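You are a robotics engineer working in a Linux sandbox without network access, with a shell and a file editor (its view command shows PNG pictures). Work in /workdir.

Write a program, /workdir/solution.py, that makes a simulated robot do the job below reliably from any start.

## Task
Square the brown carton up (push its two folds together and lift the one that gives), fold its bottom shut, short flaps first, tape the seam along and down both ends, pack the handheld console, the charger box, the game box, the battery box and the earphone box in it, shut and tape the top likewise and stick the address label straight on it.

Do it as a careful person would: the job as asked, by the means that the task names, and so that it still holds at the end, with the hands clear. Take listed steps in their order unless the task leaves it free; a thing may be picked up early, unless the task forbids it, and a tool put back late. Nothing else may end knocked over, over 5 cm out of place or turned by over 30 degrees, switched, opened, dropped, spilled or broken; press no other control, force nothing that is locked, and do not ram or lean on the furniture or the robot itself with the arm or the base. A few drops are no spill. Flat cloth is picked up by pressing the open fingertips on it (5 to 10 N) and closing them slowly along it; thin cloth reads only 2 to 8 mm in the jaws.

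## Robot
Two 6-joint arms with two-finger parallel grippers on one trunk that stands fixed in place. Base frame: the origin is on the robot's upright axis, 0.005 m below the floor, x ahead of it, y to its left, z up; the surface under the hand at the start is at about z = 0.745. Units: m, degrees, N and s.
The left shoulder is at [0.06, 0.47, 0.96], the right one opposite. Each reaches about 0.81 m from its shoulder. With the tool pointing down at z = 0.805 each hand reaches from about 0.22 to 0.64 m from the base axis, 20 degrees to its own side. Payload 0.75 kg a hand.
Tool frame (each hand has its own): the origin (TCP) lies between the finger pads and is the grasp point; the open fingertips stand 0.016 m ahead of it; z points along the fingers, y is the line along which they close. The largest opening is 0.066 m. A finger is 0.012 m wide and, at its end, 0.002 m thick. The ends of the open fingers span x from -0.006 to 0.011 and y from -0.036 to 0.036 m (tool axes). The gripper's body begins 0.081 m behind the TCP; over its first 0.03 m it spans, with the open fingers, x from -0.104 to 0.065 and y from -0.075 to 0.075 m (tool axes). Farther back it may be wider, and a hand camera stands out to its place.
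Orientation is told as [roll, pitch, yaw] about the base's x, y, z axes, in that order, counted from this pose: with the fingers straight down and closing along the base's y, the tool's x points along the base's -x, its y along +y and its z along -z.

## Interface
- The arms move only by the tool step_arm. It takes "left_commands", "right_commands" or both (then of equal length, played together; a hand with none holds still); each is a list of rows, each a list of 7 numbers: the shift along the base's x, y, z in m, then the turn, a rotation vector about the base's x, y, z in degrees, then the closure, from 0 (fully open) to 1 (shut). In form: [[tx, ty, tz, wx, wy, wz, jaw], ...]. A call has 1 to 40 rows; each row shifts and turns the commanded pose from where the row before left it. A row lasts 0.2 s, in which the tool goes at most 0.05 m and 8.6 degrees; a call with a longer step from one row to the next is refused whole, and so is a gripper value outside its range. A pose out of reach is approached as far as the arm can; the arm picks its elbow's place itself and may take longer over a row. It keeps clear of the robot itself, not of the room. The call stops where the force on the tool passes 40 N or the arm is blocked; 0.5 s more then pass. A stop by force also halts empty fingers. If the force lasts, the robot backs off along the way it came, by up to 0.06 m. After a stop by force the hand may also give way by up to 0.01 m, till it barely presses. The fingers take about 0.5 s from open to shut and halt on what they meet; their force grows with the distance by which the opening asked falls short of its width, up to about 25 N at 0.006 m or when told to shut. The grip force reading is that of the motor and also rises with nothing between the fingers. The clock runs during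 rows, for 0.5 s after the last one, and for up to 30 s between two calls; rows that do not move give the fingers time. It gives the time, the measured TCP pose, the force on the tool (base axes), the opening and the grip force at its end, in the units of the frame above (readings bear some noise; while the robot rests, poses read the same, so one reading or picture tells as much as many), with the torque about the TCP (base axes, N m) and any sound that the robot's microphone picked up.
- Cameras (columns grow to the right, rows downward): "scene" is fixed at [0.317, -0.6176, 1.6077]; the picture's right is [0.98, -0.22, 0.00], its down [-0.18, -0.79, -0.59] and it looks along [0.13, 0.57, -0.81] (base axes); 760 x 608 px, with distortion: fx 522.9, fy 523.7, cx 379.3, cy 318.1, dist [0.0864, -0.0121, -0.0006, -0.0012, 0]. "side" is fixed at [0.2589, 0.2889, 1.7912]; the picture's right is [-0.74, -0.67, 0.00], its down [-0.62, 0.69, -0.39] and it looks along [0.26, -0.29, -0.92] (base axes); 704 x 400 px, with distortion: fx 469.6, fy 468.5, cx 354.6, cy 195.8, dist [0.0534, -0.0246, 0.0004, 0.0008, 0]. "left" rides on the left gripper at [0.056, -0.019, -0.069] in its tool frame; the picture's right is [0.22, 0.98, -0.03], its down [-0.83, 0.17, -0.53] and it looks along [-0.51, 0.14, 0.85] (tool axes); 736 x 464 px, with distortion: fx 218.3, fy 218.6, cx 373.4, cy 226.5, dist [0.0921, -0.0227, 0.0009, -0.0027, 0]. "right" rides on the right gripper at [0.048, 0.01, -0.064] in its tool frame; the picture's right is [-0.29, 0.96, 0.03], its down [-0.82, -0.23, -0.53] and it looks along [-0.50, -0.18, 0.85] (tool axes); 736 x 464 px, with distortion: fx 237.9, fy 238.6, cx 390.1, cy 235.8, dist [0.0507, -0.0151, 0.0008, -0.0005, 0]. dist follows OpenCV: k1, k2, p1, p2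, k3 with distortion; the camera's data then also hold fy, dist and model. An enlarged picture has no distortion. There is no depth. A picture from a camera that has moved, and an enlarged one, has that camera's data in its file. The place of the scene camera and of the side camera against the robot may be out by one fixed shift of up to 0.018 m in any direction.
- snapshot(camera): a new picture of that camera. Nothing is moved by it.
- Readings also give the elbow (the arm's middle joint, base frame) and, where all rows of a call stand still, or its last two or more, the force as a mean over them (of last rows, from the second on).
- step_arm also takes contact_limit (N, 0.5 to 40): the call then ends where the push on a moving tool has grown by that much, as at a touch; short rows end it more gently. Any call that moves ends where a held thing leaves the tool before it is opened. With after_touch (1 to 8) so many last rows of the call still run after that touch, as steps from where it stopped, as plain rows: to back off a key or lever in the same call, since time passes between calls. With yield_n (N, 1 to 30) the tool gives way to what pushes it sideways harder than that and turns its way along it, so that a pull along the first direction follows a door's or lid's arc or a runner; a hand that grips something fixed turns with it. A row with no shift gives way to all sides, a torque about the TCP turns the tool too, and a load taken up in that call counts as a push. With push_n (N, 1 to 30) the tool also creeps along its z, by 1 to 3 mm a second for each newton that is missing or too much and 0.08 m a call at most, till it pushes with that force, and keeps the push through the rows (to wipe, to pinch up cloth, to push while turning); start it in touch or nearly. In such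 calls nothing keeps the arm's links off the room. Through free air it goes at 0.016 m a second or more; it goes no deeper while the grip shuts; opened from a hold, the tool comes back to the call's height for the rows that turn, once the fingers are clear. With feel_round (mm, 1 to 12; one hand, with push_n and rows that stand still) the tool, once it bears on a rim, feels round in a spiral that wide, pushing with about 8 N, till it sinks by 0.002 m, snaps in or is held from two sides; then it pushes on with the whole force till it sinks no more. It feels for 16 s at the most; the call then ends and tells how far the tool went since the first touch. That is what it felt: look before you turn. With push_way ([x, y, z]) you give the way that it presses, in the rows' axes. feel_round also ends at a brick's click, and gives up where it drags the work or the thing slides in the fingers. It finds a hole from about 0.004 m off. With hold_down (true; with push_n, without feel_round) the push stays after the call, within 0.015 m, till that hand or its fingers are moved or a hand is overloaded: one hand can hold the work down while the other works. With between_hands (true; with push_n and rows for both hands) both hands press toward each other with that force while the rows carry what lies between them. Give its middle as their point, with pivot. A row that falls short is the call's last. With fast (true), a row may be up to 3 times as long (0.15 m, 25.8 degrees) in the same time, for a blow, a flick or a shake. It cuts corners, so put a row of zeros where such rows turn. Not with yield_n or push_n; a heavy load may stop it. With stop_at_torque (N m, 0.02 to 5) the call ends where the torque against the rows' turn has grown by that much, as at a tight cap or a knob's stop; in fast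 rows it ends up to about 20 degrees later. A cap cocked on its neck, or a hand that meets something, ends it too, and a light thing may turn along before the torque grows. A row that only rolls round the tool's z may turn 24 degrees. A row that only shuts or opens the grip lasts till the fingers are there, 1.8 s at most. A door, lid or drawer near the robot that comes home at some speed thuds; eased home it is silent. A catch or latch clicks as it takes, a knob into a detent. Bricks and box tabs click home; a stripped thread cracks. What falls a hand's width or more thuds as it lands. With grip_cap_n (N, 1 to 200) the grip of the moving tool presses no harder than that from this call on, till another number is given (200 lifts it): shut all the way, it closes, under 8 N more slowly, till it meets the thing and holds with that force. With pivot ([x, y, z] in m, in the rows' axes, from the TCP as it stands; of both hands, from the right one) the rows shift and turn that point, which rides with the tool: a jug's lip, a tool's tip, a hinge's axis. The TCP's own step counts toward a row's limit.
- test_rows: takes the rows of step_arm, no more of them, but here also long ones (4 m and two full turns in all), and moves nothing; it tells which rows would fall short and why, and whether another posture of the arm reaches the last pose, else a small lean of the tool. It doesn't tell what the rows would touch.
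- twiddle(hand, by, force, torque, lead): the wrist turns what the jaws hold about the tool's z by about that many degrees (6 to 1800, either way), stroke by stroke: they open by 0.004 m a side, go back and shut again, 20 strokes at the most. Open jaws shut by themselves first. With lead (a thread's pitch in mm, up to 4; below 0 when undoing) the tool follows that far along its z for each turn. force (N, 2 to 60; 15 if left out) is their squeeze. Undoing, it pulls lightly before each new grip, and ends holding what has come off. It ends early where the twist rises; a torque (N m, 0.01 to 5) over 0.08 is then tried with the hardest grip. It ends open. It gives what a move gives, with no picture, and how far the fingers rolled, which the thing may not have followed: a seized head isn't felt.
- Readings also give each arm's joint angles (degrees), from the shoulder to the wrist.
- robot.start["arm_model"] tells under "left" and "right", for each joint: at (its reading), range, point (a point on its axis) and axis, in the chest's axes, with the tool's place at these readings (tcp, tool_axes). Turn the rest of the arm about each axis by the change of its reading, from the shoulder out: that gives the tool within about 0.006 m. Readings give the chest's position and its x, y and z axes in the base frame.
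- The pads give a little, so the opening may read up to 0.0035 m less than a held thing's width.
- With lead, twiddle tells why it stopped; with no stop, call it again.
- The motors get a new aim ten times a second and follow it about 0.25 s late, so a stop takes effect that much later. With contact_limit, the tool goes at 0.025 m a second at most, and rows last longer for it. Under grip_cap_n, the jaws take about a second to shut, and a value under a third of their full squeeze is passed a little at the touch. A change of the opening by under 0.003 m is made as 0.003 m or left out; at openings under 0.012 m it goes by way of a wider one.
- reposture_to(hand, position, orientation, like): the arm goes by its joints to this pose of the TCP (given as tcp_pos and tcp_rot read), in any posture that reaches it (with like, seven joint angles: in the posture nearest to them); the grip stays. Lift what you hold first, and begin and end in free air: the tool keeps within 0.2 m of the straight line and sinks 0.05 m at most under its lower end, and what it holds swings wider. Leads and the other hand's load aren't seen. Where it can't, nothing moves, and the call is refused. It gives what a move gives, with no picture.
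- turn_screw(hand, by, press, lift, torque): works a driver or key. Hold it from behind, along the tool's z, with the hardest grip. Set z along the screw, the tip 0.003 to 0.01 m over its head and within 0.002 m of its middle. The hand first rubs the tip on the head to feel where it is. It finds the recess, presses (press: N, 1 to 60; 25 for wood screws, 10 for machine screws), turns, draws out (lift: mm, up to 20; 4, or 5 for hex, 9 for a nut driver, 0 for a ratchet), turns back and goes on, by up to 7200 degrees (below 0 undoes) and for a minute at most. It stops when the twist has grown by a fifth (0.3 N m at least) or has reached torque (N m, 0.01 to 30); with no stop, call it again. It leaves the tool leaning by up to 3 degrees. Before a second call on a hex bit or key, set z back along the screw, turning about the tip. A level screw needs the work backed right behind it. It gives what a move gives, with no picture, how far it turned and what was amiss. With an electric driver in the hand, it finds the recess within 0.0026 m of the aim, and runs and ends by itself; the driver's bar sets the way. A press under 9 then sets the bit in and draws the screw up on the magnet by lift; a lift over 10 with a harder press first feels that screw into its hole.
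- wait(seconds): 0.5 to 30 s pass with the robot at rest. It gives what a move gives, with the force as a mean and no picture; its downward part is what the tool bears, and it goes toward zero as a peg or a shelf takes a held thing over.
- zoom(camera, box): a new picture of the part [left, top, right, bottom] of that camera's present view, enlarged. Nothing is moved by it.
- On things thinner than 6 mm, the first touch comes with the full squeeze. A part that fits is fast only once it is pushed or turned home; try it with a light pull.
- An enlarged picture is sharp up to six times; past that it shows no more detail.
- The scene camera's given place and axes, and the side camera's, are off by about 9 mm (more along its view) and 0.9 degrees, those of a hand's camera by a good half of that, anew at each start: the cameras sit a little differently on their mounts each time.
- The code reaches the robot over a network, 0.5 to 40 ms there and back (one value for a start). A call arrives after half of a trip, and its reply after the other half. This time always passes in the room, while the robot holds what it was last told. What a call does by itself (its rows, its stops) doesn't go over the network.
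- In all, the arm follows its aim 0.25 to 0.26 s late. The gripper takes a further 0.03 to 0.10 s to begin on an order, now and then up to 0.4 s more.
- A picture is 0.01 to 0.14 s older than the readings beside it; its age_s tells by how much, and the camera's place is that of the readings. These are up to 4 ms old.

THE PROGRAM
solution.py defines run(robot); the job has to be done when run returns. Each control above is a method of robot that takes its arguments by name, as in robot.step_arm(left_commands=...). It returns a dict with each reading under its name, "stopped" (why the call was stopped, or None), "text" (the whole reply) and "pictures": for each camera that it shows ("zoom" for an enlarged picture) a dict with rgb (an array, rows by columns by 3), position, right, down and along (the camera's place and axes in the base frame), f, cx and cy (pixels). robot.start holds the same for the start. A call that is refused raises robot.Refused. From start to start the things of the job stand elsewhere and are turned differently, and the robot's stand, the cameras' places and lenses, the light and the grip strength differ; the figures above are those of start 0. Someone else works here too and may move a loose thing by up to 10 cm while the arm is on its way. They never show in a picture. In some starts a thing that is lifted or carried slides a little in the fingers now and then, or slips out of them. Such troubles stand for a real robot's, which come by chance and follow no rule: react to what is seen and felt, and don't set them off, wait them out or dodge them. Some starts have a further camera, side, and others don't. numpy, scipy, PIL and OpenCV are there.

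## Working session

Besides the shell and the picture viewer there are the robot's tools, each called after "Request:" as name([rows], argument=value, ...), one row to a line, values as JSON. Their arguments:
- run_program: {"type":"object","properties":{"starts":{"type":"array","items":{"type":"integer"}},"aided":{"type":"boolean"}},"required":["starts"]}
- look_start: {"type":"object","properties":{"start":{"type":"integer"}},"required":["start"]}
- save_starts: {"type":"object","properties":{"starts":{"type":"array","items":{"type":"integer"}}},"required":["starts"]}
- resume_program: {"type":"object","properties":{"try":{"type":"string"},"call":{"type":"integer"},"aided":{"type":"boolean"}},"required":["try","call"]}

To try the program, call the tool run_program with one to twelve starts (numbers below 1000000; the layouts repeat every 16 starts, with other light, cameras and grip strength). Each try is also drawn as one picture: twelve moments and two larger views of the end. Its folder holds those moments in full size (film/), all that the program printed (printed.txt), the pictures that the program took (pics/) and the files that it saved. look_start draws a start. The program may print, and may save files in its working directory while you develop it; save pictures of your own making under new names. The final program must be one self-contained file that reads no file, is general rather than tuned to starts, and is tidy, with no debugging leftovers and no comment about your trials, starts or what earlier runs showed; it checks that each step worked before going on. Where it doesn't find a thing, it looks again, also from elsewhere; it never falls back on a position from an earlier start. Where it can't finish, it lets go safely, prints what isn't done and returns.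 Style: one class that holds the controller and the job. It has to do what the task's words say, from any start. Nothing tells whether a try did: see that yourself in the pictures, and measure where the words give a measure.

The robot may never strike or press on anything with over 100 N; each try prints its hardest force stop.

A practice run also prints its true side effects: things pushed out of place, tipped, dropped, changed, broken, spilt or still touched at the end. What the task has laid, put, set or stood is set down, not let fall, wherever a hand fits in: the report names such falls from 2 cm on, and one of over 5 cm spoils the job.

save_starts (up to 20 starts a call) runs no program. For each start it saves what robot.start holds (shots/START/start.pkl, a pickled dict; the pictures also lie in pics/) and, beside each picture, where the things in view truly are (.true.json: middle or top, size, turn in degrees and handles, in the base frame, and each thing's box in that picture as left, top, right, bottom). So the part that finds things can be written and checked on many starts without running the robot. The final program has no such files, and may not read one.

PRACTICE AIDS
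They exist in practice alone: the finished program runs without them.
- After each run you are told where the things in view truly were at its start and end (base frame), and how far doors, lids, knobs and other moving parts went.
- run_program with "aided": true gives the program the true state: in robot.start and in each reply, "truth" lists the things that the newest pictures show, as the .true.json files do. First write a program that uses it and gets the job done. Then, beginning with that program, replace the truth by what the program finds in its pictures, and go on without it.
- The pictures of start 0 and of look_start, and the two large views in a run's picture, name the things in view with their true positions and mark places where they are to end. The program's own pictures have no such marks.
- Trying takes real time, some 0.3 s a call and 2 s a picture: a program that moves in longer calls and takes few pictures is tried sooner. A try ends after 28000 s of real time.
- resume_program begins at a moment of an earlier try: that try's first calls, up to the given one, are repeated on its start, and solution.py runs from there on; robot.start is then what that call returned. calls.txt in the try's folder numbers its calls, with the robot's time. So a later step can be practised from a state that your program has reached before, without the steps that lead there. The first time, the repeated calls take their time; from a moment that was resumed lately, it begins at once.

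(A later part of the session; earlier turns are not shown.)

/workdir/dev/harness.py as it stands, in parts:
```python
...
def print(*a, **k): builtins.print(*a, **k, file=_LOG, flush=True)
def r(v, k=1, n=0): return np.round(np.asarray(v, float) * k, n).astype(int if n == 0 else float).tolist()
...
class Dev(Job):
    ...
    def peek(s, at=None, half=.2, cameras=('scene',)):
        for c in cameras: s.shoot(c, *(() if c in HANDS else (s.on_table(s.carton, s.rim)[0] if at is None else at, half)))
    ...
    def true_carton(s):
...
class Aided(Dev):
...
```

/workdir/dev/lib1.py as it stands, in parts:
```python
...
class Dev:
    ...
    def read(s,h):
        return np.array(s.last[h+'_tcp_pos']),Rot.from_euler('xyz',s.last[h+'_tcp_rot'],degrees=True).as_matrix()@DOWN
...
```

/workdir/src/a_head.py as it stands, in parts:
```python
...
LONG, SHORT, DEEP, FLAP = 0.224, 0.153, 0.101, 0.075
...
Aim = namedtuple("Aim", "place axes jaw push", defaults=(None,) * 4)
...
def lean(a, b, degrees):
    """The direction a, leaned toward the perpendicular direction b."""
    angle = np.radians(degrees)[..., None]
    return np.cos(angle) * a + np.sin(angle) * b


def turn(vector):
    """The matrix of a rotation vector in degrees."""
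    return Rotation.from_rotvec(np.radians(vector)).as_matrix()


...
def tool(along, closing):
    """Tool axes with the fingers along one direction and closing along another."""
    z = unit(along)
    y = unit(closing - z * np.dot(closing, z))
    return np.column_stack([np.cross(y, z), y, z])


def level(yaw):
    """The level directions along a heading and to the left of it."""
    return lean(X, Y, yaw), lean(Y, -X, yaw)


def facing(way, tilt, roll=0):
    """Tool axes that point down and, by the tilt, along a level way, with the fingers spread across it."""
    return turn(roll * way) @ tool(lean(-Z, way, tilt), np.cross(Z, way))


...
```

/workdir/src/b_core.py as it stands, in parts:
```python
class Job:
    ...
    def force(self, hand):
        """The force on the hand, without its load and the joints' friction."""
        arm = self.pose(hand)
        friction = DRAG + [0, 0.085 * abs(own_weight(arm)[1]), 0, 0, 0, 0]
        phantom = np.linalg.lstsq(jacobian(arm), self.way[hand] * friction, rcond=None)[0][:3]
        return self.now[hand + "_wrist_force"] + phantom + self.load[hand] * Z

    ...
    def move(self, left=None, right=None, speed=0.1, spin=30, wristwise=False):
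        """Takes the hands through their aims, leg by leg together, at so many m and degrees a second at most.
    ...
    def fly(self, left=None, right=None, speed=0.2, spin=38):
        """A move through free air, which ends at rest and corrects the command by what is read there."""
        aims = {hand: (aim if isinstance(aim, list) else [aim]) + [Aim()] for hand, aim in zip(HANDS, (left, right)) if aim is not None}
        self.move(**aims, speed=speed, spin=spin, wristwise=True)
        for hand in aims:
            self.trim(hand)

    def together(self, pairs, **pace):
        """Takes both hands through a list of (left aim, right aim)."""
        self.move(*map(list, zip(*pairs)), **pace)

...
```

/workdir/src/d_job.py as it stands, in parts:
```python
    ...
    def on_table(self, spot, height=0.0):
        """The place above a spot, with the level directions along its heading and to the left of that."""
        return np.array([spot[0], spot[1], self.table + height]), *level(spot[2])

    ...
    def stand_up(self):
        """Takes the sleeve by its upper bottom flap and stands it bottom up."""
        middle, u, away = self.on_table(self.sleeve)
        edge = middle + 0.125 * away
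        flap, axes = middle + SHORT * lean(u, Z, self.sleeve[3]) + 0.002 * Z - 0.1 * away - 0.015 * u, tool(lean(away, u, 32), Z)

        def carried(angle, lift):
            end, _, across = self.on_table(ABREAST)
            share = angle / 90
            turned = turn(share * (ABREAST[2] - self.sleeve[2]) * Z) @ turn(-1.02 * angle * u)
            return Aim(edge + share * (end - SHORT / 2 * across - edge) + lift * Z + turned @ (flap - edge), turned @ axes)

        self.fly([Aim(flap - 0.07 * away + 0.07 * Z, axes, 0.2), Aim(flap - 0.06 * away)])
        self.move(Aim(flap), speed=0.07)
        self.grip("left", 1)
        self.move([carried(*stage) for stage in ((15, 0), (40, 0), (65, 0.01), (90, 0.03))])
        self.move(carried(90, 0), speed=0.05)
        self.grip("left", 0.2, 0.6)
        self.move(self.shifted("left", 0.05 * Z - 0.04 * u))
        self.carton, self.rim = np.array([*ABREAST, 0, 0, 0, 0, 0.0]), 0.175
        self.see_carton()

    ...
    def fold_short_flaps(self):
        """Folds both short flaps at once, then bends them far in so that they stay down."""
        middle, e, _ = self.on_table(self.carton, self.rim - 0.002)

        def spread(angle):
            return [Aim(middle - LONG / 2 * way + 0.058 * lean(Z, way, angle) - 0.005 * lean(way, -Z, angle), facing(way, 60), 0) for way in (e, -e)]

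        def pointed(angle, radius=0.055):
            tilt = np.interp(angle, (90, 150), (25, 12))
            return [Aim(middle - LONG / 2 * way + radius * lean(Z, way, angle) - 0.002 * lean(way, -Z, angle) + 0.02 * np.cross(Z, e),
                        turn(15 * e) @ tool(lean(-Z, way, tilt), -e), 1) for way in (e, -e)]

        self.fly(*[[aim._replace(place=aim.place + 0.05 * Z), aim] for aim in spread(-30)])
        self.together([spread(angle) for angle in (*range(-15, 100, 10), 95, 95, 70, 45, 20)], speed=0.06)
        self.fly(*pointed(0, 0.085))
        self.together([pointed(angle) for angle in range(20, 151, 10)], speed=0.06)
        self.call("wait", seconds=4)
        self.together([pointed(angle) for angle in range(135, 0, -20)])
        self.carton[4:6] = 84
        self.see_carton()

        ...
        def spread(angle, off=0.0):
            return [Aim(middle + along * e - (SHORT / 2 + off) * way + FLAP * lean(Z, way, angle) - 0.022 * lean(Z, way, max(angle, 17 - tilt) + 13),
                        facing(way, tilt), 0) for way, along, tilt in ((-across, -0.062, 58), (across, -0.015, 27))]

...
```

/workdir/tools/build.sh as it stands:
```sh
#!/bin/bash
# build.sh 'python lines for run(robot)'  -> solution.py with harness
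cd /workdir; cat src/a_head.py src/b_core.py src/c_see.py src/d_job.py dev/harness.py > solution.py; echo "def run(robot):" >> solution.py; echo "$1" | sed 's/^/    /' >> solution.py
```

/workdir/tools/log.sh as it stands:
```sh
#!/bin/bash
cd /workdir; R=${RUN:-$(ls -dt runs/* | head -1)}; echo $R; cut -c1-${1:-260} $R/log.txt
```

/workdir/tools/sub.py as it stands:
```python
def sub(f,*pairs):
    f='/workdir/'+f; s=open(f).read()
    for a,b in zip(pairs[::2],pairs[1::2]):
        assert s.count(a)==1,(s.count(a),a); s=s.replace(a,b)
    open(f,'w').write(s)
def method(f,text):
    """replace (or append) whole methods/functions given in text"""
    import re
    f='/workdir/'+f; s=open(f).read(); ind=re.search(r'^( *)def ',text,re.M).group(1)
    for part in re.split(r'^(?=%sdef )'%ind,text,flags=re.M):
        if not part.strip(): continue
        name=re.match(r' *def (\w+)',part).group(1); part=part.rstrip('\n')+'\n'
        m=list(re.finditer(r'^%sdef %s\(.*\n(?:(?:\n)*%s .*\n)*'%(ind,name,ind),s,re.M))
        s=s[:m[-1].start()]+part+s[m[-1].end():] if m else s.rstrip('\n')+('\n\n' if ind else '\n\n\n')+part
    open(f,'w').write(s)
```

View /workdir/tmp/m.png

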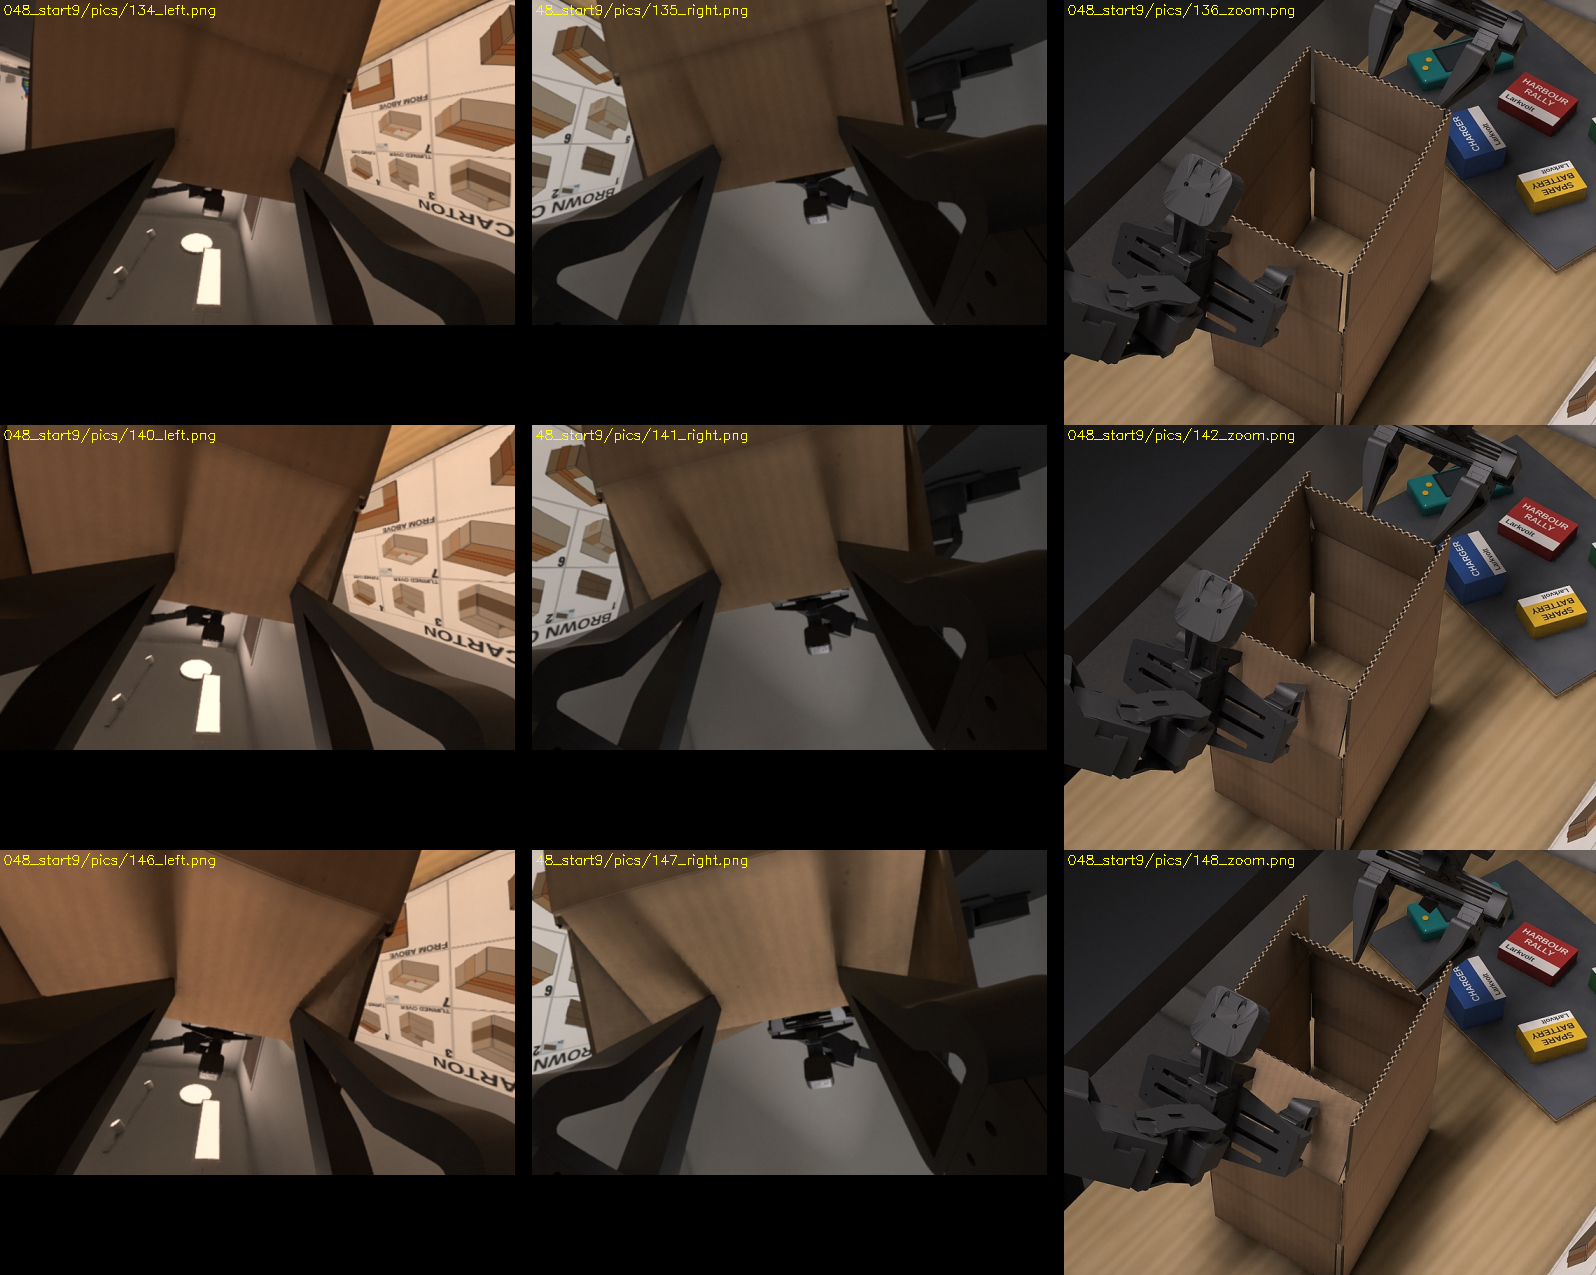

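```bash
cd /workdir
python3 - <<'E'
exec(open('tools/sub.py').read())
sub('src/d_job.py',"""            return [Aim(middle - LONG / 2 * way + 0.058 * lean(Z, way, angle) - 0.005 * lean(way, -Z, angle), facing(way, 60), 0) for way in (e, -e)]
""","""            inward = level(self.carton[2] + np.interp(angle, (10, 35), (self.carton[3], 0)))[0]
            return [Aim(middle - side * LONG / 2 * e + 0.058 * lean(Z, side * inward, angle) - 0.005 * lean(side * inward, -Z, angle),
                        facing(side * inward, 60), 0) for side in (1, -1)]
""","""        self.together([spread(angle) for angle in (*range(-15, 100, 10), 95, 95, 70, 45, 20)], speed=0.06)
""","""        self.together([spread(angle) for angle in range(-15, 40, 10)], speed=0.025)
        self.together([spread(angle) for angle in (*range(45, 100, 10), 95, 95, 70, 45, 20)], speed=0.06)
""","self.carton[4:6] = 84","self.carton[3:6] = 0, 84, 84","self.move(carried(90, 0), speed=0.05)","self.move(carried(90, 0.003), speed=0.05)")
E
tools/build.sh "s=Aided(robot,'047_start9/short1'); drive(s,chain(s),'short1','long1',('short1','slide1','long1'))"
```

```text
(no output)
```

Request:
resume_program(try="047_start9", call=100, aided=true)

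```text
start 9: the program ran to its end; ended at 170 s after 4 calls; force stops 0; side effects: pk carton back bottom is still touched; pk carton right bottom is still touched; pk carton left bottom is still touched; picture: runs/049_start9/film.png
truly, at the start (base frame, m): brown carton middle [0.445, 0.083, 0.742], turned -89.0 degrees; handheld console middle [0.365, 0.463, 0.758], turned -125.0 degrees; brown carton inside top [0.4, 0.082, 0.819], turned -89.0 degrees; charger box middle [0.446, 0.345, 0.766], turned 147.0 degrees; game box middle [0.476, 0.452, 0.758], turned -5.0 degrees; battery box middle [0.55, 0.344, 0.759], turned -125.0 degrees; earphone box middle [0.582, 0.459, 0.762], turned -120.0 degrees; address label middle [0.39, -0.376, 0.823], turned -91.0 degrees; brown carton back bottom flap middle [0.359, -0.069, 0.751], turned to 0.0 degrees (shut 90.0, open 0.0); brown carton right bottom flap middle [0.363, -0.104, 0.744], turned to -0.0 degrees (shut 90.0, open 0.0); brown carton back wall middle [0.448, -0.067, 0.751], turned to 178.0 degrees (shut 90.0, open 0.0); brown carton front bottom flap middle [0.356, 0.081, 0.742], turned to 0.0 degrees (shut 90.0, open 0.0); brown carton right wall middle [0.448, -0.102, 0.744], turned to 2.0 degrees (shut 90.0, open 0.0); brown carton left bottom flap middle [0.359, 0.116, 0.748], turned to 0.0 degrees (shut 90.0, open 0.0); brown carton left wall middle [0.444, 0.118, 0.748], turned to 2.0 degrees (shut 90.0, open 0.0); brown carton back top flap middle [0.536, -0.065, 0.751], turned to 0.0 degrees (shut 90.0, open 0.0)
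truly, at the end (base frame, m): brown carton middle [0.313, 0.076, 0.938], turned -71.0 degrees; handheld console middle [0.365, 0.463, 0.758], turned -125.0 degrees; brown carton inside top [0.396, 0.098, 0.96], turned -71.0 degrees; charger box middle [0.446, 0.345, 0.766], turned 147.0 degrees; game box middle [0.476, 0.452, 0.758], turned -5.0 degrees; battery box middle [0.55, 0.344, 0.759], turned -125.0 degrees; earphone box middle [0.582, 0.459, 0.762], turned -120.0 degrees; address label middle [0.39, -0.376, 0.823], turned -91.0 degrees; brown carton right bottom flap middle [0.449, -0.033, 0.961], turned to 4.3 degrees (shut 90.0, open 0.0); brown carton left bottom flap middle [0.379, 0.163, 1.022], turned to 7.9 degrees (shut 90.0, open 0.0); brown carton left wall middle [0.351, 0.182, 0.944], turned to 70.1 degrees (shut 90.0, open 0.0); brown carton back bottom flap middle [0.491, 0.072, 0.969], turned to -6.1 degrees (shut 90.0, open 0.0); brown carton right wall middle [0.42, -0.021, 0.882], turned to 70.1 degrees (shut 90.0, open 0.0); brown carton back wall middle [0.458, 0.086, 0.888], turned to 109.9 degrees (shut 90.0, open 0.0); brown carton front bottom flap middle [0.342, 0.06, 1.021], turned to -1.1 degrees (shut 90.0, open 0.0); brown carton left top flap middle [0.322, 0.197, 0.866], turned to 0.0 degrees (shut 90.0, open 0.0)
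truly, parts that move: brown carton back bottom flap turns from 90 (shut) to 0 (open) degrees: 0 at the start, -7.3 to 0 on the way, -6.1 at the end; brown carton right bottom flap turns from 90 (shut) to 0 (open) degrees: -0 at the start, -1.1 to 15.5 on the way, 4.3 at the end; brown carton back wall turns from 90 (shut) to 0 (open) degrees: 178 at the start, 97.2 to 178 on the way, 109.9 at the end; brown carton front bottom flap turns from 90 (shut) to 0 (open) degrees: 0 at the start, -7.5 to 0 on the way, -1.1 at the end; brown carton right wall turns from 90 (shut) to 0 (open) degrees: 2 at the start, 2 to 82.8 on the way, 70.1 at the end; brown carton left bottom flap turns from 90 (shut) to 0 (open) degrees: 0 at the start, 0 to 15.8 on the way, 7.9 at the end; brown carton left wall turns from 90 (shut) to 0 (open) degrees: 2 at the start, 2 to 82.8 on the way, 70.1 at the end; brown carton back top flap turns from 90 (shut) to 0 (open) degrees: 0 at the start, -0.4 to 0 on the way, -0.4 at the end
```

```bash
cd /workdir && tools/log.sh
```

```text
runs/049_start9
== short1 call 100 t 155 cpu 0
   101 l [444, 209, 959] err [3, 0, -2] F [2, -1, -1] w 66 q3 102 r [436, -84, 962] err [0, -2, 1] F [0, -1, 0] w 66 q3 103 backB=-1 leftW=82 rightB=-1 rightW=82 C[363, 72, 867] -90/90
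   102 l [442, 150, 966] err [4, 4, 2] F [-2, 7, 2] w 65 q3 105 r [447, -24, 966] err [8, -4, 2] F [2, -5, 1] w 65 q3 87 backB=-7 backW=125 frontB=-7 leftB=15 leftW=54 rightB=15 rightW=54 C[373, 74, 867] -63/90
   103 l [439, 159, 969] err [2, -1, -1] F [0, 0, -1] w 66 q3 102 r [439, -32, 968] err [-2, 2, -1] F [0, 0, -2] w 66 q3 92 backB=-1 backW=109 frontB=-1 leftB=2 leftW=70 rightB=2 rightW=70 C[385, 20, 889] -31/87
  !! 104 stopped in row 8 (right hand): the held thing left the tool; the commanded pose is now the measured one ['stopped in row 8 (right hand): the held thing left the tool; the commanded pose is now the measured one']
   104 l [447, 166, 982] err [-10, -11, -16] F [-1, 1, 3] w 2 q3 92 r [448, -40, 981] err [-12, 11, -17] F [8, 5, 1] w 0 q3 69 backB=-6 backW=109 frontB=-1 leftB=7 leftW=70 rightB=4 rightW=70 C[313, 76, 938] -71/105
  File "solution.py", line 575, in fold_short_flaps
  File "solution.py", line 347, in fly
  File "solution.py", line 342, in move
  File "solution.py", line 743, in play
  File "solution.py", line 307, in play
RuntimeError: the arms were stopped: stopped in row 8 (right hand): the held thing left the tool; the commanded pose is now the measured one

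   104 l [447, 166, 982] err [0, 0, 0] F [-2, 2, -4] w 2 q3 95 r [448, -40, 981] err [0, 0, 0] F [-2, -2, -4] w 0 q3 81 backB=-6 backW=109 frontB=-1 leftB=7 leftW=70 rightB=4 rightW=70 C[313, 76, 938] -71/105
```

```bash
cd /workdir && tools/build.sh "s=Aided(robot,'047_start9/short1'); s.verbose=True
middle, e, _ = s.on_table(s.carton, s.rim - 0.002)
def spread(angle):
    inward = level(s.carton[2] + np.interp(angle, (10, 35), (s.carton[3], 0)))[0]
    return [Aim(middle - side * LONG / 2 * e + 0.058 * lean(Z, side * inward, angle) - 0.005 * lean(side * inward, -Z, angle), facing(side * inward, 60), 0) for side in (1, -1)]
s.fly(*[[aim._replace(place=aim.place + 0.05 * Z), aim] for aim in spread(-30)])
s.peek()
for a in (-15,-5,0,5,10,15,20,25,30,35):
    s.together([spread(a)],speed=.06); print(a, s.true_carton(), [r(heading(s.pose(h).axes[:,1]),1,1) for h in HANDS])
    if a in (5,20,35): s.peek(cameras=('left','right','scene'))
"
```

```text
(no output)
```

Request:
resume_program(try="047_start9", call=100, aided=true)

```text
start 9: the program ran to its end; ended at 167 s after 21 calls; force stops 0; side effects: pk carton back bottom is still touched; pk carton right bottom is still touched; pk carton left bottom is still touched; pk carton front bottom is still touched; picture: runs/050_start9/film.png
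truly, at the start (base frame, m): brown carton middle [0.445, 0.083, 0.742], turned -89.0 degrees; handheld console middle [0.365, 0.463, 0.758], turned -125.0 degrees; brown carton inside top [0.4, 0.082, 0.819], turned -89.0 degrees; charger box middle [0.446, 0.345, 0.766], turned 147.0 degrees; game box middle [0.476, 0.452, 0.758], turned -5.0 degrees; battery box middle [0.55, 0.344, 0.759], turned -125.0 degrees; earphone box middle [0.582, 0.459, 0.762], turned -120.0 degrees; address label middle [0.39, -0.376, 0.823], turned -91.0 degrees; brown carton back bottom flap middle [0.359, -0.069, 0.751], turned to 0.0 degrees (shut 90.0, open 0.0); brown carton right bottom flap middle [0.363, -0.104, 0.744], turned to -0.0 degrees (shut 90.0, open 0.0); brown carton back wall middle [0.448, -0.067, 0.751], turned to 178.0 degrees (shut 90.0, open 0.0); brown carton front bottom flap middle [0.356, 0.081, 0.742], turned to 0.0 degrees (shut 90.0, open 0.0); brown carton right wall middle [0.448, -0.102, 0.744], turned to 2.0 degrees (shut 90.0, open 0.0); brown carton left bottom flap middle [0.359, 0.116, 0.748], turned to 0.0 degrees (shut 90.0, open 0.0); brown carton left wall middle [0.444, 0.118, 0.748], turned to 2.0 degrees (shut 90.0, open 0.0); brown carton back top flap middle [0.536, -0.065, 0.751], turned to 0.0 degrees (shut 90.0, open 0.0)
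truly, at the end (base frame, m): brown carton middle [0.334, 0.052, 0.867], turned -46.0 degrees; handheld console middle [0.365, 0.463, 0.758], turned -125.0 degrees; brown carton inside top [0.389, 0.105, 0.911], turned -46.0 degrees; charger box middle [0.446, 0.345, 0.766], turned 147.0 degrees; game box middle [0.476, 0.452, 0.758], turned -5.0 degrees; battery box middle [0.55, 0.344, 0.759], turned -125.0 degrees; earphone box middle [0.582, 0.459, 0.762], turned -120.0 degrees; address label middle [0.39, -0.376, 0.823], turned -91.0 degrees; brown carton right bottom flap middle [0.486, -0.016, 0.951], turned to 2.8 degrees (shut 90.0, open 0.0); brown carton back bottom flap middle [0.486, 0.074, 0.955], turned to -0.9 degrees (shut 90.0, open 0.0); brown carton right wall middle [0.487, -0.018, 0.867], turned to 52.9 degrees (shut 90.0, open 0.0); brown carton left bottom flap middle [0.333, 0.142, 0.951], turned to 1.9 degrees (shut 90.0, open 0.0); brown carton back wall middle [0.485, 0.073, 0.867], turned to 127.1 degrees (shut 90.0, open 0.0); brown carton front bottom flap middle [0.334, 0.052, 0.955], turned to -0.3 degrees (shut 90.0, open 0.0); brown carton left wall middle [0.332, 0.143, 0.867], turned to 52.9 degrees (shut 90.0, open 0.0); brown carton right top flap middle [0.487, -0.018, 0.782], turned to 0.1 degrees (shut 90.0, open 0.0)
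truly, parts that move: brown carton back bottom flap turns from 90 (shut) to 0 (open) degrees: 0 at the start, -1 to 0 on the way, -0.9 at the end; brown carton right bottom flap turns from 90 (shut) to 0 (open) degrees: -0 at the start, -1.1 to 7.5 on the way, 2.8 at the end; brown carton back wall turns from 90 (shut) to 0 (open) degrees: 178 at the start, 97.2 to 178 on the way, 127.1 at the end; brown carton front bottom flap turns from 90 (shut) to 0 (open) degrees: 0 at the start, -0.3 to 0 on the way, -0.3 at the end; brown carton right wall turns from 90 (shut) to 0 (open) degrees: 2 at the start, 2 to 82.8 on the way, 52.9 at the end; brown carton left bottom flap turns from 90 (shut) to 0 (open) degrees: 0 at the start, 0 to 7.5 on the way, 1.9 at the end; brown carton left wall turns from 90 (shut) to 0 (open) degrees: 2 at the start, 2 to 82.8 on the way, 52.9 at the end; brown carton back top flap turns from 90 (shut) to 0 (open) degrees: 0 at the start, 0 to 0 on the way, 0 at the end
```

```bash
cd /workdir && tools/log.sh
```

```text
runs/050_start9
   101 l [444, 208, 959] err [3, 0, -1] F [1, -1, -1] w 66 q3 102 r [436, -83, 962] err [0, -1, 1] F [0, -1, 0] w 66 q3 103 backB=-1 leftW=82 rightB=-1 rightW=82 C[363, 72, 867] -90/90
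   103 l [442, 193, 968] err [2, -2, 0] F [0, 0, 0] w 66 q3 101 r [437, -68, 967] err [-1, 0, -1] F [0, 0, -1] w 66 q3 100 backB=-1 backW=97 leftW=82 rightB=-1 rightW=82 C[363, 72, 867] -90/90
-15 [  0.439   0.063 -89.427  -7.484   0.     -1.1    -1.      0.   ] [-6.9, 173.2]
   104 l [441, 184, 970] err [2, -1, 0] F [0, 0, -1] w 66 q3 101 r [438, -59, 969] err [0, 0, -2] F [0, 0, -1] w 66 q3 99 backB=-1 backW=97 leftW=82 rightB=-1 rightW=82 C[363, 72, 867] -90/90
-5 [  0.439   0.063 -89.427  -7.484   0.     -1.1    -1.      0.   ] [-7.0, 173.4]
   105 l [441, 179, 971] err [2, -2, 0] F [1, 0, -1] w 66 q3 101 r [439, -54, 970] err [0, 0, -1] F [1, 0, 0] w 66 q3 98 backB=-1 backW=97 leftW=82 rightW=82 C[362, 72, 867] -90/90
0 [  0.439   0.064 -89.427  -7.484   0.      0.     -1.      0.   ] [-6.8, 173.3]
   106 l [441, 176, 972] err [3, 1, 0] F [2, 1, 1] w 66 q3 100 r [441, -50, 970] err [1, -1, -1] F [1, -1, 0] w 66 q3 97 backB=-1 backW=97 leftB=2 leftW=82 rightB=3 rightW=82 C[362, 72, 867] -90/90
5 [  0.439   0.064 -89.427  -7.484   2.7     3.8    -1.      0.   ] [-6.7, 173.1]
   110 l [440, 172, 971] err [3, 2, 0] F [1, 2, 0] w 66 q3 100 r [443, -45, 970] err [2, -1, -1] F [2, -2, -1] w 66 q3 96 backB=-1 backW=98 leftB=7 leftW=81 rightB=7 rightW=81 C[364, 73, 867] -88/90
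10 [  0.441   0.064 -88.282  -8.63    7.1     7.5    -1.      0.   ] [-6.8, 173.1]
   111 l [440, 167, 970] err [3, 1, -1] F [1, 2, -1] w 66 q3 101 r [443, -40, 970] err [2, -2, 0] F [0, 0, 0] w 66 q3 94 backB=-1 backW=108 leftB=7 leftW=71 rightB=7 rightW=71 C[364, 71, 867] -77/90
15 [  0.44    0.064 -77.221 -18.489   7.5     7.5    -1.      0.   ] [-5.4, 174.5]
   112 l [439, 161, 970] err [2, 1, 1] F [1, 3, 0] w 66 q3 102 r [442, -35, 969] err [2, -1, 0] F [1, -1, 0] w 66 q3 92 backB=-1 backW=118 leftB=4 leftW=61 rightB=6 rightW=61 C[367, 67, 867] -66/90
20 [  0.444   0.062 -65.746 -28.258   4.3     6.1    -1.     -0.2  ] [-4.0, 175.8]
   116 l [439, 155, 968] err [2, 0, 1] F [0, 1, -2] w 66 q3 103 r [442, -31, 968] err [1, -2, 0] F [2, -1, -1] w 66 q3 91 backW=121 leftB=4 leftW=58 rightB=1 rightW=58 C[347, 55, 867] -54/90
25 [  0.423   0.062 -53.931 -32.065   4.      1.4    -0.9    -0.2  ] [-2.5, 177.4]
   117 l [438, 151, 966] err [1, 0, 0] F [0, 2, -1] w 66 q3 104 r [442, -26, 965] err [2, -2, -1] F [1, -1, 0] w 66 q3 89 backW=125 leftB=4 leftW=54 rightB=2 rightW=54 C[338, 51, 867] -48/90
30 [  0.414   0.06  -48.652 -35.58    4.      2.     -0.9    -0.2  ] [-0.7, 178.8]
   118 l [439, 147, 964] err [1, 1, 1] F [-1, 2, 0] w 66 q3 105 r [442, -21, 963] err [3, -1, 0] F [2, 1, 0] w 66 q3 87 backW=126 leftB=1 leftW=53 rightB=2 rightW=53 C[334, 52, 867] -46/90
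35 [  0.409   0.063 -45.807 -36.712   1.9     2.7    -0.9    -0.3  ] [0.4, -179.9]
```

```bash
cd /workdir && cat > tmp/x.py <<'E'
s=Aided(robot,'047_start9/short1')
def trial(name):
    c = s.true_carton(); middle, e, _ = s.on_table(c, s.rim - 0.002); inward = level(c[2]+c[3])[0]
    def aims(angle, shear, up=0):
        e = level(c[2]+c[3]-shear)[0]; o=[]
        for side in (1,-1):
            way = side*inward; p = middle - side*LONG/2*e + .058*lean(Z,way,angle) + up*Z
            if name=='B': o.append(Aim(p-.003*lean(way,-Z,angle), facing(way,78),0))
            if name=='C': o.append(Aim(p+.012*lean(way,Z,25), turn(15*inward) @ tool(lean(-Z,way,25),-inward), .58))
        return o
    a0 = -25 if name=='B' else -6
    s.fly(*map(list,zip(aims(a0,c[3],.08),aims(a0,c[3],.04))))
    s.together([aims(a0,c[3])],speed=.04); s.peek()
    for a,sh in ((-3,c[3]),(5,c[3]),(9,c[3]),(10,-4),(12,0),(15,0),(15,5),(15,10),(15,14),(15,5),(15,0),(a0,0)):
        s.together([aims(a,sh)],speed=.03); print(name,a,sh, s.true_carton(), r(s.force('left')), r(s.force('right')))
    s.together([aims(a0,0,.08)])
s.peek(); trial('C'); trial('B')
E
tools/build.sh "$(cat tmp/x.py)"
```

```text
(no output)
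```

Request:
resume_program(try="047_start9", call=100, aided=true)

```text
start 9: the program ran to its end; ended at 194 s after 33 calls; force stops 0; side effects: none; picture: runs/051_start9/film.png
truly, at the start (base frame, m): brown carton middle [0.445, 0.083, 0.742], turned -89.0 degrees; handheld console middle [0.365, 0.463, 0.758], turned -125.0 degrees; brown carton inside top [0.4, 0.082, 0.819], turned -89.0 degrees; charger box middle [0.446, 0.345, 0.766], turned 147.0 degrees; game box middle [0.476, 0.452, 0.758], turned -5.0 degrees; battery box middle [0.55, 0.344, 0.759], turned -125.0 degrees; earphone box middle [0.582, 0.459, 0.762], turned -120.0 degrees; address label middle [0.39, -0.376, 0.823], turned -91.0 degrees; brown carton back bottom flap middle [0.359, -0.069, 0.751], turned to 0.0 degrees (shut 90.0, open 0.0); brown carton right bottom flap middle [0.363, -0.104, 0.744], turned to -0.0 degrees (shut 90.0, open 0.0); brown carton back wall middle [0.448, -0.067, 0.751], turned to 178.0 degrees (shut 90.0, open 0.0); brown carton front bottom flap middle [0.356, 0.081, 0.742], turned to 0.0 degrees (shut 90.0, open 0.0); brown carton right wall middle [0.448, -0.102, 0.744], turned to 2.0 degrees (shut 90.0, open 0.0); brown carton left bottom flap middle [0.359, 0.116, 0.748], turned to 0.0 degrees (shut 90.0, open 0.0); brown carton left wall middle [0.444, 0.118, 0.748], turned to 2.0 degrees (shut 90.0, open 0.0); brown carton back top flap middle [0.536, -0.065, 0.751], turned to 0.0 degrees (shut 90.0, open 0.0)
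truly, at the end (base frame, m): brown carton middle [0.365, 0.078, 0.867], turned -98.0 degrees; handheld console middle [0.365, 0.463, 0.758], turned -125.0 degrees; brown carton inside top [0.441, 0.067, 0.911], turned -98.0 degrees; charger box middle [0.446, 0.345, 0.766], turned 147.0 degrees; game box middle [0.476, 0.452, 0.758], turned -5.0 degrees; battery box middle [0.55, 0.344, 0.759], turned -125.0 degrees; earphone box middle [0.582, 0.459, 0.762], turned -120.0 degrees; address label middle [0.39, -0.376, 0.823], turned -91.0 degrees; brown carton right bottom flap middle [0.425, -0.044, 0.952], turned to 1.4 degrees (shut 90.0, open 0.0); brown carton left bottom flap middle [0.458, 0.176, 0.952], turned to 1.4 degrees (shut 90.0, open 0.0); brown carton right wall middle [0.425, -0.045, 0.867], turned to 89.2 degrees (shut 90.0, open 0.0); brown carton left wall middle [0.458, 0.176, 0.867], turned to 89.2 degrees (shut 90.0, open 0.0); brown carton back bottom flap middle [0.518, 0.053, 0.955], turned to -1.0 degrees (shut 90.0, open 0.0); brown carton front bottom flap middle [0.365, 0.078, 0.955], turned to -0.5 degrees (shut 90.0, open 0.0); brown carton back wall middle [0.517, 0.054, 0.867], turned to 90.8 degrees (shut 90.0, open 0.0); brown carton right top flap middle [0.424, -0.045, 0.782], turned to 0.1 degrees (shut 90.0, open 0.0)
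truly, parts that move: brown carton back bottom flap turns from 90 (shut) to 0 (open) degrees: 0 at the start, -1 to 0 on the way, -1 at the end; brown carton right bottom flap turns from 90 (shut) to 0 (open) degrees: -0 at the start, -1.1 to 13.1 on the way, 1.4 at the end; brown carton back wall turns from 90 (shut) to 0 (open) degrees: 178 at the start, 77.1 to 178 on the way, 90.8 at the end; brown carton front bottom flap turns from 90 (shut) to 0 (open) degrees: 0 at the start, -0.5 to 0 on the way, -0.5 at the end; brown carton right wall turns from 90 (shut) to 0 (open) degrees: 2 at the start, 2 to 102.9 on the way, 89.2 at the end; brown carton left bottom flap turns from 90 (shut) to 0 (open) degrees: 0 at the start, 0 to 14.1 on the way, 1.4 at the end; brown carton left wall turns from 90 (shut) to 0 (open) degrees: 2 at the start, 2 to 102.9 on the way, 89.2 at the end; brown carton back top flap turns from 90 (shut) to 0 (open) degrees: 0 at the start, 0 to 0 on the way, 0 at the end
```

```bash
cd /workdir && tools/log.sh
```

```text
runs/051_start9
C -3 -7.484165816708142 [  0.439   0.063 -89.427  -7.484   0.     -1.1    -1.      0.   ] [0, 0, -1] [0, 1, 0]
C 5 -7.484165816708142 [  0.441   0.064 -88.854  -7.486   4.5     4.5    -1.      0.   ] [1, 1, -1] [1, -1, 0]
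C 9 -7.484165816708142 [  0.441   0.064 -88.854  -7.486   6.5     7.6    -1.      0.   ] [0, 2, 1] [1, -2, 0]
C 10 -4 [  0.442   0.064 -91.146  -7.47    8.3     8.9    -1.      0.   ] [0, 3, -1] [1, -4, -1]
C 12 0 [  0.442   0.065 -95.711  -5.262  10.5    10.     -1.      0.   ] [0, 3, 1] [1, -4, 0]
C 15 0 [  0.443   0.066 -96.34   -4.632  12.6    11.7    -1.      0.   ] [2, 4, -1] [0, -3, 1]
C 15 5 [   0.442    0.066 -101.535    0.      13.3     12.4     -1.       0.   ] [0, 4, 1] [0, -4, 0]
C 15 10 [   0.442    0.066 -106.809    3.469   13.3     12.4     -1.       0.   ] [1, 4, 0] [0, -4, -1]
C 15 14 [   0.442    0.068 -111.161    5.453   14.1     12.9     -1.       0.   ] [1, 4, 2] [-1, -5, -1]
C 15 5 [   0.442    0.067 -102.095    1.687   13.6     12.5     -1.       0.   ] [1, 3, 0] [-1, -2, 1]
C 15 0 [  0.442   0.066 -96.911  -1.704  13.2    12.3    -1.      0.   ] [1, 4, -1] [0, -3, 0]
C -6 0 [  0.44    0.064 -96.34   -2.275   1.4     1.4    -1.      0.   ] [0, 0, -1] [-1, 1, 0]
B -3 -2.2754564382541957 [  0.44    0.064 -96.34   -2.275   1.4     1.4    -1.      0.   ] [1, 0, -2] [1, 0, 0]
B 5 -2.2754564382541957 [  0.44    0.065 -96.34   -2.84    4.7     4.9    -1.      0.   ] [5, 1, 0] [0, -1, -1]
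B 9 -2.2754564382541957 [  0.441   0.066 -95.768  -3.413   7.7     7.4    -1.      0.   ] [8, 2, 0] [0, -3, -1]
B 10 -4 [  0.441   0.067 -94.004  -4.611   8.8     8.5    -1.      0.   ] [0, 3, -1] [1, -1, -1]
B 12 0 [  0.442   0.066 -96.911  -2.832  10.5    10.1    -1.      0.   ] [1, 2, -1] [1, -3, -1]
B 15 0 [  0.443   0.066 -97.481  -2.263  12.1    12.1    -1.      0.   ] [1, 3, -1] [0, -3, 0]
B 15 5 [   0.442    0.066 -102.095    2.351   13.      13.1     -1.       0.   ] [1, 4, 0] [-1, -4, 1]
B 15 10 [   0.442    0.066 -108.072    8.892   12.5     12.7     -1.       0.   ] [2, 3, 0] [0, -3, 0]
B 15 14 [   0.442    0.066 -112.443   13.262   12.3     12.6     -1.      -0.5  ] [2, 4, -1] [0, -3, -1]
B 15 5 [   0.442    0.066 -104.452    5.272   12.5     12.5     -1.      -0.5  ] [2, 5, 0] [0, -3, 0]
B 15 0 [  0.442   0.066 -99.181  -0.     12.3    12.2    -1.     -0.5  ] [1, 4, -1] [-1, -2, -2]
B -25 0 [  0.441   0.066 -98.616  -0.565   1.4     1.4    -1.     -0.5  ] [1, -1, -1] [0, 1, -1]
```

```bash
cd /workdir && cat > tmp/x.py <<'E'
s=Aided(robot,'047_start9/short1')
def trial(tilt, top=20):
    c = s.true_carton(); middle, e, _ = s.on_table(c, s.rim - 0.002); n0 = c[2]+c[3]
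    def aims(angle, shear, up=0, n=n0):
        e = level(n-shear)[0]; o=[]; inward = level(n)[0]
        for side in (1,-1):
            way = side*inward; p = middle - side*LONG/2*e + .058*lean(Z,way,angle) + up*Z
            o.append(Aim(p-.004*lean(way,-Z,angle), facing(way,tilt),0))
        return o
    a0 = -20
    s.fly(*aims(a0,c[3]))
    for st in (((0,c[3]),(9,c[3]),(10,c[3]/2),(12,0),(15,0)),((15,8),),((16,14),),((18,top),),((15,8),(15,0),(a0,0))):
        s.together([aims(a,sh) for a,sh in st],speed=.02); print(tilt,st[-1], 'want', r(n0-st[-1][1]), s.true_carton(), r(s.force('left')), r(s.force('right')))
    return abs(s.true_carton()[2]-n0)<12
s.peek()
middle, e, _ = s.on_table(s.carton, s.rim - 0.002)
s.fly(*[Aim(middle-side*.15*e+.1*Z, facing(side*e,70),0) for side in (1,-1)])
for t in (78,95,60,45,26):
    if not trial(t): break
E
tools/build.sh "$(cat tmp/x.py)"
```

```text
(no output)
```

Request:
resume_program(try="047_start9", call=100, aided=true)

```text
start 9: the program ran to its end; ended at 224 s after 32 calls; force stops 0; side effects: none; picture: runs/052_start9/film.png
truly, at the start (base frame, m): brown carton middle [0.445, 0.083, 0.742], turned -89.0 degrees; handheld console middle [0.365, 0.463, 0.758], turned -125.0 degrees; brown carton inside top [0.4, 0.082, 0.819], turned -89.0 degrees; charger box middle [0.446, 0.345, 0.766], turned 147.0 degrees; game box middle [0.476, 0.452, 0.758], turned -5.0 degrees; battery box middle [0.55, 0.344, 0.759], turned -125.0 degrees; earphone box middle [0.582, 0.459, 0.762], turned -120.0 degrees; address label middle [0.39, -0.376, 0.823], turned -91.0 degrees; brown carton back bottom flap middle [0.359, -0.069, 0.751], turned to 0.0 degrees (shut 90.0, open 0.0); brown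 carton right bottom flap middle [0.363, -0.104, 0.744], turned to -0.0 degrees (shut 90.0, open 0.0); brown carton back wall middle [0.448, -0.067, 0.751], turned to 178.0 degrees (shut 90.0, open 0.0); brown carton front bottom flap middle [0.356, 0.081, 0.742], turned to 0.0 degrees (shut 90.0, open 0.0); brown carton right wall middle [0.448, -0.102, 0.744], turned to 2.0 degrees (shut 90.0, open 0.0); brown carton left bottom flap middle [0.359, 0.116, 0.748], turned to 0.0 degrees (shut 90.0, open 0.0); brown carton left wall middle [0.444, 0.118, 0.748], turned to 2.0 degrees (shut 90.0, open 0.0); brown carton back top flap middle [0.536, -0.065, 0.751], turned to 0.0 degrees (shut 90.0, open 0.0)
truly, at the end (base frame, m): brown carton middle [0.379, 0.071, 0.867], turned -100.0 degrees; handheld console middle [0.365, 0.463, 0.758], turned -125.0 degrees; brown carton inside top [0.455, 0.057, 0.911], turned -100.0 degrees; charger box middle [0.446, 0.345, 0.766], turned 147.0 degrees; game box middle [0.476, 0.452, 0.758], turned -5.0 degrees; battery box middle [0.55, 0.344, 0.759], turned -125.0 degrees; earphone box middle [0.582, 0.459, 0.762], turned -120.0 degrees; address label middle [0.39, -0.376, 0.823], turned -91.0 degrees; brown carton right bottom flap middle [0.437, -0.045, 0.951], turned to 9.8 degrees (shut 90.0, open 0.0); brown carton left bottom flap middle [0.474, 0.166, 0.951], turned to 4.8 degrees (shut 90.0, open 0.0); brown carton left wall middle [0.475, 0.169, 0.867], turned to 91.2 degrees (shut 90.0, open 0.0); brown carton right wall middle [0.436, -0.051, 0.867], turned to 91.2 degrees (shut 90.0, open 0.0); brown carton front bottom flap middle [0.378, 0.071, 0.955], turned to -1.5 degrees (shut 90.0, open 0.0); brown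 carton back bottom flap middle [0.532, 0.047, 0.955], turned to -1.5 degrees (shut 90.0, open 0.0); brown carton back wall middle [0.531, 0.047, 0.867], turned to 88.8 degrees (shut 90.0, open 0.0); brown carton left top flap middle [0.475, 0.169, 0.782], turned to 0.0 degrees (shut 90.0, open 0.0)
truly, parts that move: brown carton back bottom flap turns from 90 (shut) to 0 (open) degrees: 0 at the start, -2.4 to 0 on the way, -1.5 at the end; brown carton right bottom flap turns from 90 (shut) to 0 (open) degrees: -0 at the start, -1.1 to 23.4 on the way, 9.8 at the end; brown carton back wall turns from 90 (shut) to 0 (open) degrees: 178 at the start, 69.9 to 178 on the way, 88.8 at the end; brown carton front bottom flap turns from 90 (shut) to 0 (open) degrees: 0 at the start, -2.9 to 0 on the way, -1.5 at the end; brown carton right wall turns from 90 (shut) to 0 (open) degrees: 2 at the start, 2 to 110.1 on the way, 91.2 at the end; brown carton left bottom flap turns from 90 (shut) to 0 (open) degrees: 0 at the start, 0 to 17 on the way, 4.8 at the end; brown carton left wall turns from 90 (shut) to 0 (open) degrees: 2 at the start, 2 to 110.1 on the way, 91.2 at the end; brown carton back top flap turns from 90 (shut) to 0 (open) degrees: 0 at the start, 0 to 0 on the way, 0 at the end
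```

```bash
cd /workdir && tools/log.sh
```

```text
runs/052_start9
78 (15, 0) want -97 [  0.442   0.065 -96.911  -0.57   10.6    11.     -1.      0.   ] [0, 3, -1] [0, -3, 0]
78 (15, 8) want -105 [   0.441    0.065 -105.005    7.524   11.1     11.7     -1.       0.   ] [1, 3, -2] [1, -3, 0]
78 (16, 14) want -111 [   0.442    0.065 -110.422   12.941   11.9     11.8     -1.      -0.3  ] [2, 4, -1] [0, -4, 1]
78 (18, 20) want -117 [   0.442    0.066 -118.106   20.625   12.7     12.4     -2.3     -2.2  ] [3, 4, 0] [-3, -5, -1]
78 (-20, 0) want -97 [  0.44    0.065 -96.911   0.      1.4     1.4    -1.5    -1.5  ] [0, 0, -1] [0, 0, -1]
95 (15, 0) want -97 [  0.443   0.067 -96.911  -0.57   12.9    13.6    -1.5    -1.5  ] [1, 5, 0] [-1, -4, -1]
95 (15, 8) want -105 [   0.444    0.067 -104.452    6.403   13.      13.7     -1.5     -1.5  ] [0, 4, -1] [0, -4, 0]
95 (16, 14) want -111 [   0.444    0.068 -111.161   13.68    13.2     14.7     -1.5     -1.5  ] [1, 4, -1] [-1, -5, -1]
95 (18, 20) want -117 [   0.444    0.068 -117.332   19.283   13.5     14.9     -2.4     -2.9  ] [1, 5, -1] [-1, -6, 0]
95 (-20, 0) want -97 [  0.442   0.066 -96.911  -0.57    1.4     1.4    -1.5    -1.5  ] [1, 0, 0] [0, -1, -1]
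60 (15, 0) want -97 [  0.442   0.068 -96.911  -0.57   11.8    12.     -1.5    -1.5  ] [1, 3, 1] [1, -2, -1]
60 (15, 8) want -105 [  0.441   0.067 -96.911  -1.138  12.8    13.     -1.5    -1.5  ] [2, 3, 0] [0, -3, -1]
60 (16, 14) want -111 [  0.441   0.067 -96.911  -1.138  14.2    15.9    -1.5    -1.5  ] [1, 4, 1] [0, -4, 0]
60 (18, 20) want -117 [  0.446   0.066 -99.181  -1.227  16.1    22.1    -1.5    -1.5  ] [1, 5, 1] [0, -3, 1]
60 (-20, 0) want -97 [  0.445   0.064 -96.911  -1.138   3.7     7.7    -1.5    -1.5  ] [1, -1, -2] [0, 0, 0]
45 (15, 0) want -98 [  0.445   0.064 -96.911  -1.138   9.9    15.5    -1.5    -1.5  ] [3, 2, -1] [0, -1, 0]
45 (15, 8) want -106 [  0.445   0.064 -96.911  -1.704  10.9    16.6    -1.5    -1.5  ] [1, 1, 0] [1, -2, 0]
45 (16, 14) want -112 [  0.445   0.064 -96.911  -1.704  12.8    18.3    -1.5    -1.5  ] [1, 4, 0] [-1, -2, 0]
45 (18, 20) want -118 [  0.449   0.062 -99.181  -1.792  15.7    23.2    -1.5    -1.5  ] [2, 4, 1] [1, -4, 1]
45 (-20, 0) want -98 [  0.449   0.062 -96.911  -1.704   4.1     9.     -1.5    -1.5  ] [0, 0, 0] [1, -1, -1]
26 (15, 0) want -99 [  0.448   0.061 -96.911  -1.704  10.5    15.6    -1.5    -1.5  ] [1, 2, 0] [2, -2, 2]
26 (15, 8) want -107 [  0.448   0.061 -96.911  -1.704  11.3    17.5    -1.4    -1.5  ] [1, 3, 1] [0, -3, 0]
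26 (16, 14) want -113 [  0.45    0.061 -98.049  -1.131  13.2    20.3    -1.4    -1.5  ] [1, 3, 1] [0, -4, 0]
26 (18, 20) want -119 [   0.457    0.059 -100.972    0.565   17.      23.4     -1.8     -1.5  ] [2, 3, 2] [0, -5, 1]
26 (-20, 0) want -99 [  0.455   0.059 -99.841   1.225   4.8     9.8    -1.5    -1.5  ] [1, 0, -1] [0, 0, -1]
```

```bash
cd /workdir
python3 - <<'E'
s=open('/workdir/tmp/x.py').read()
s=s.replace("def trial(tilt, top=20):","def trial(tilt, flip=0):").replace("facing(way,tilt),0","facing(way,tilt)@turn(flip*Z),0").replace("((15,8),),((16,14),),((18,top),),","((15,8),(16,14)),")
s=s[:s.index("for t in")]+"for t in ((72,),(68,),(64,),(80,180),(60,180),(45,180),(26,180),(10,180)):\n    if not trial(*t): break\n"
s=s.replace("    s.fly(*aims(a0,c[3]))","    if tilt==80: s.fly(*[a._replace(axes=None) for a in aims(-70,c[3],.06)]); s.fly(*aims(-70,c[3],.06))\n    s.fly(*aims(a0,c[3]))")
open('/workdir/tmp/x.py','w').write(s)
E
tools/build.sh "$(cat tmp/x.py)"
```

```text
(no output)
```

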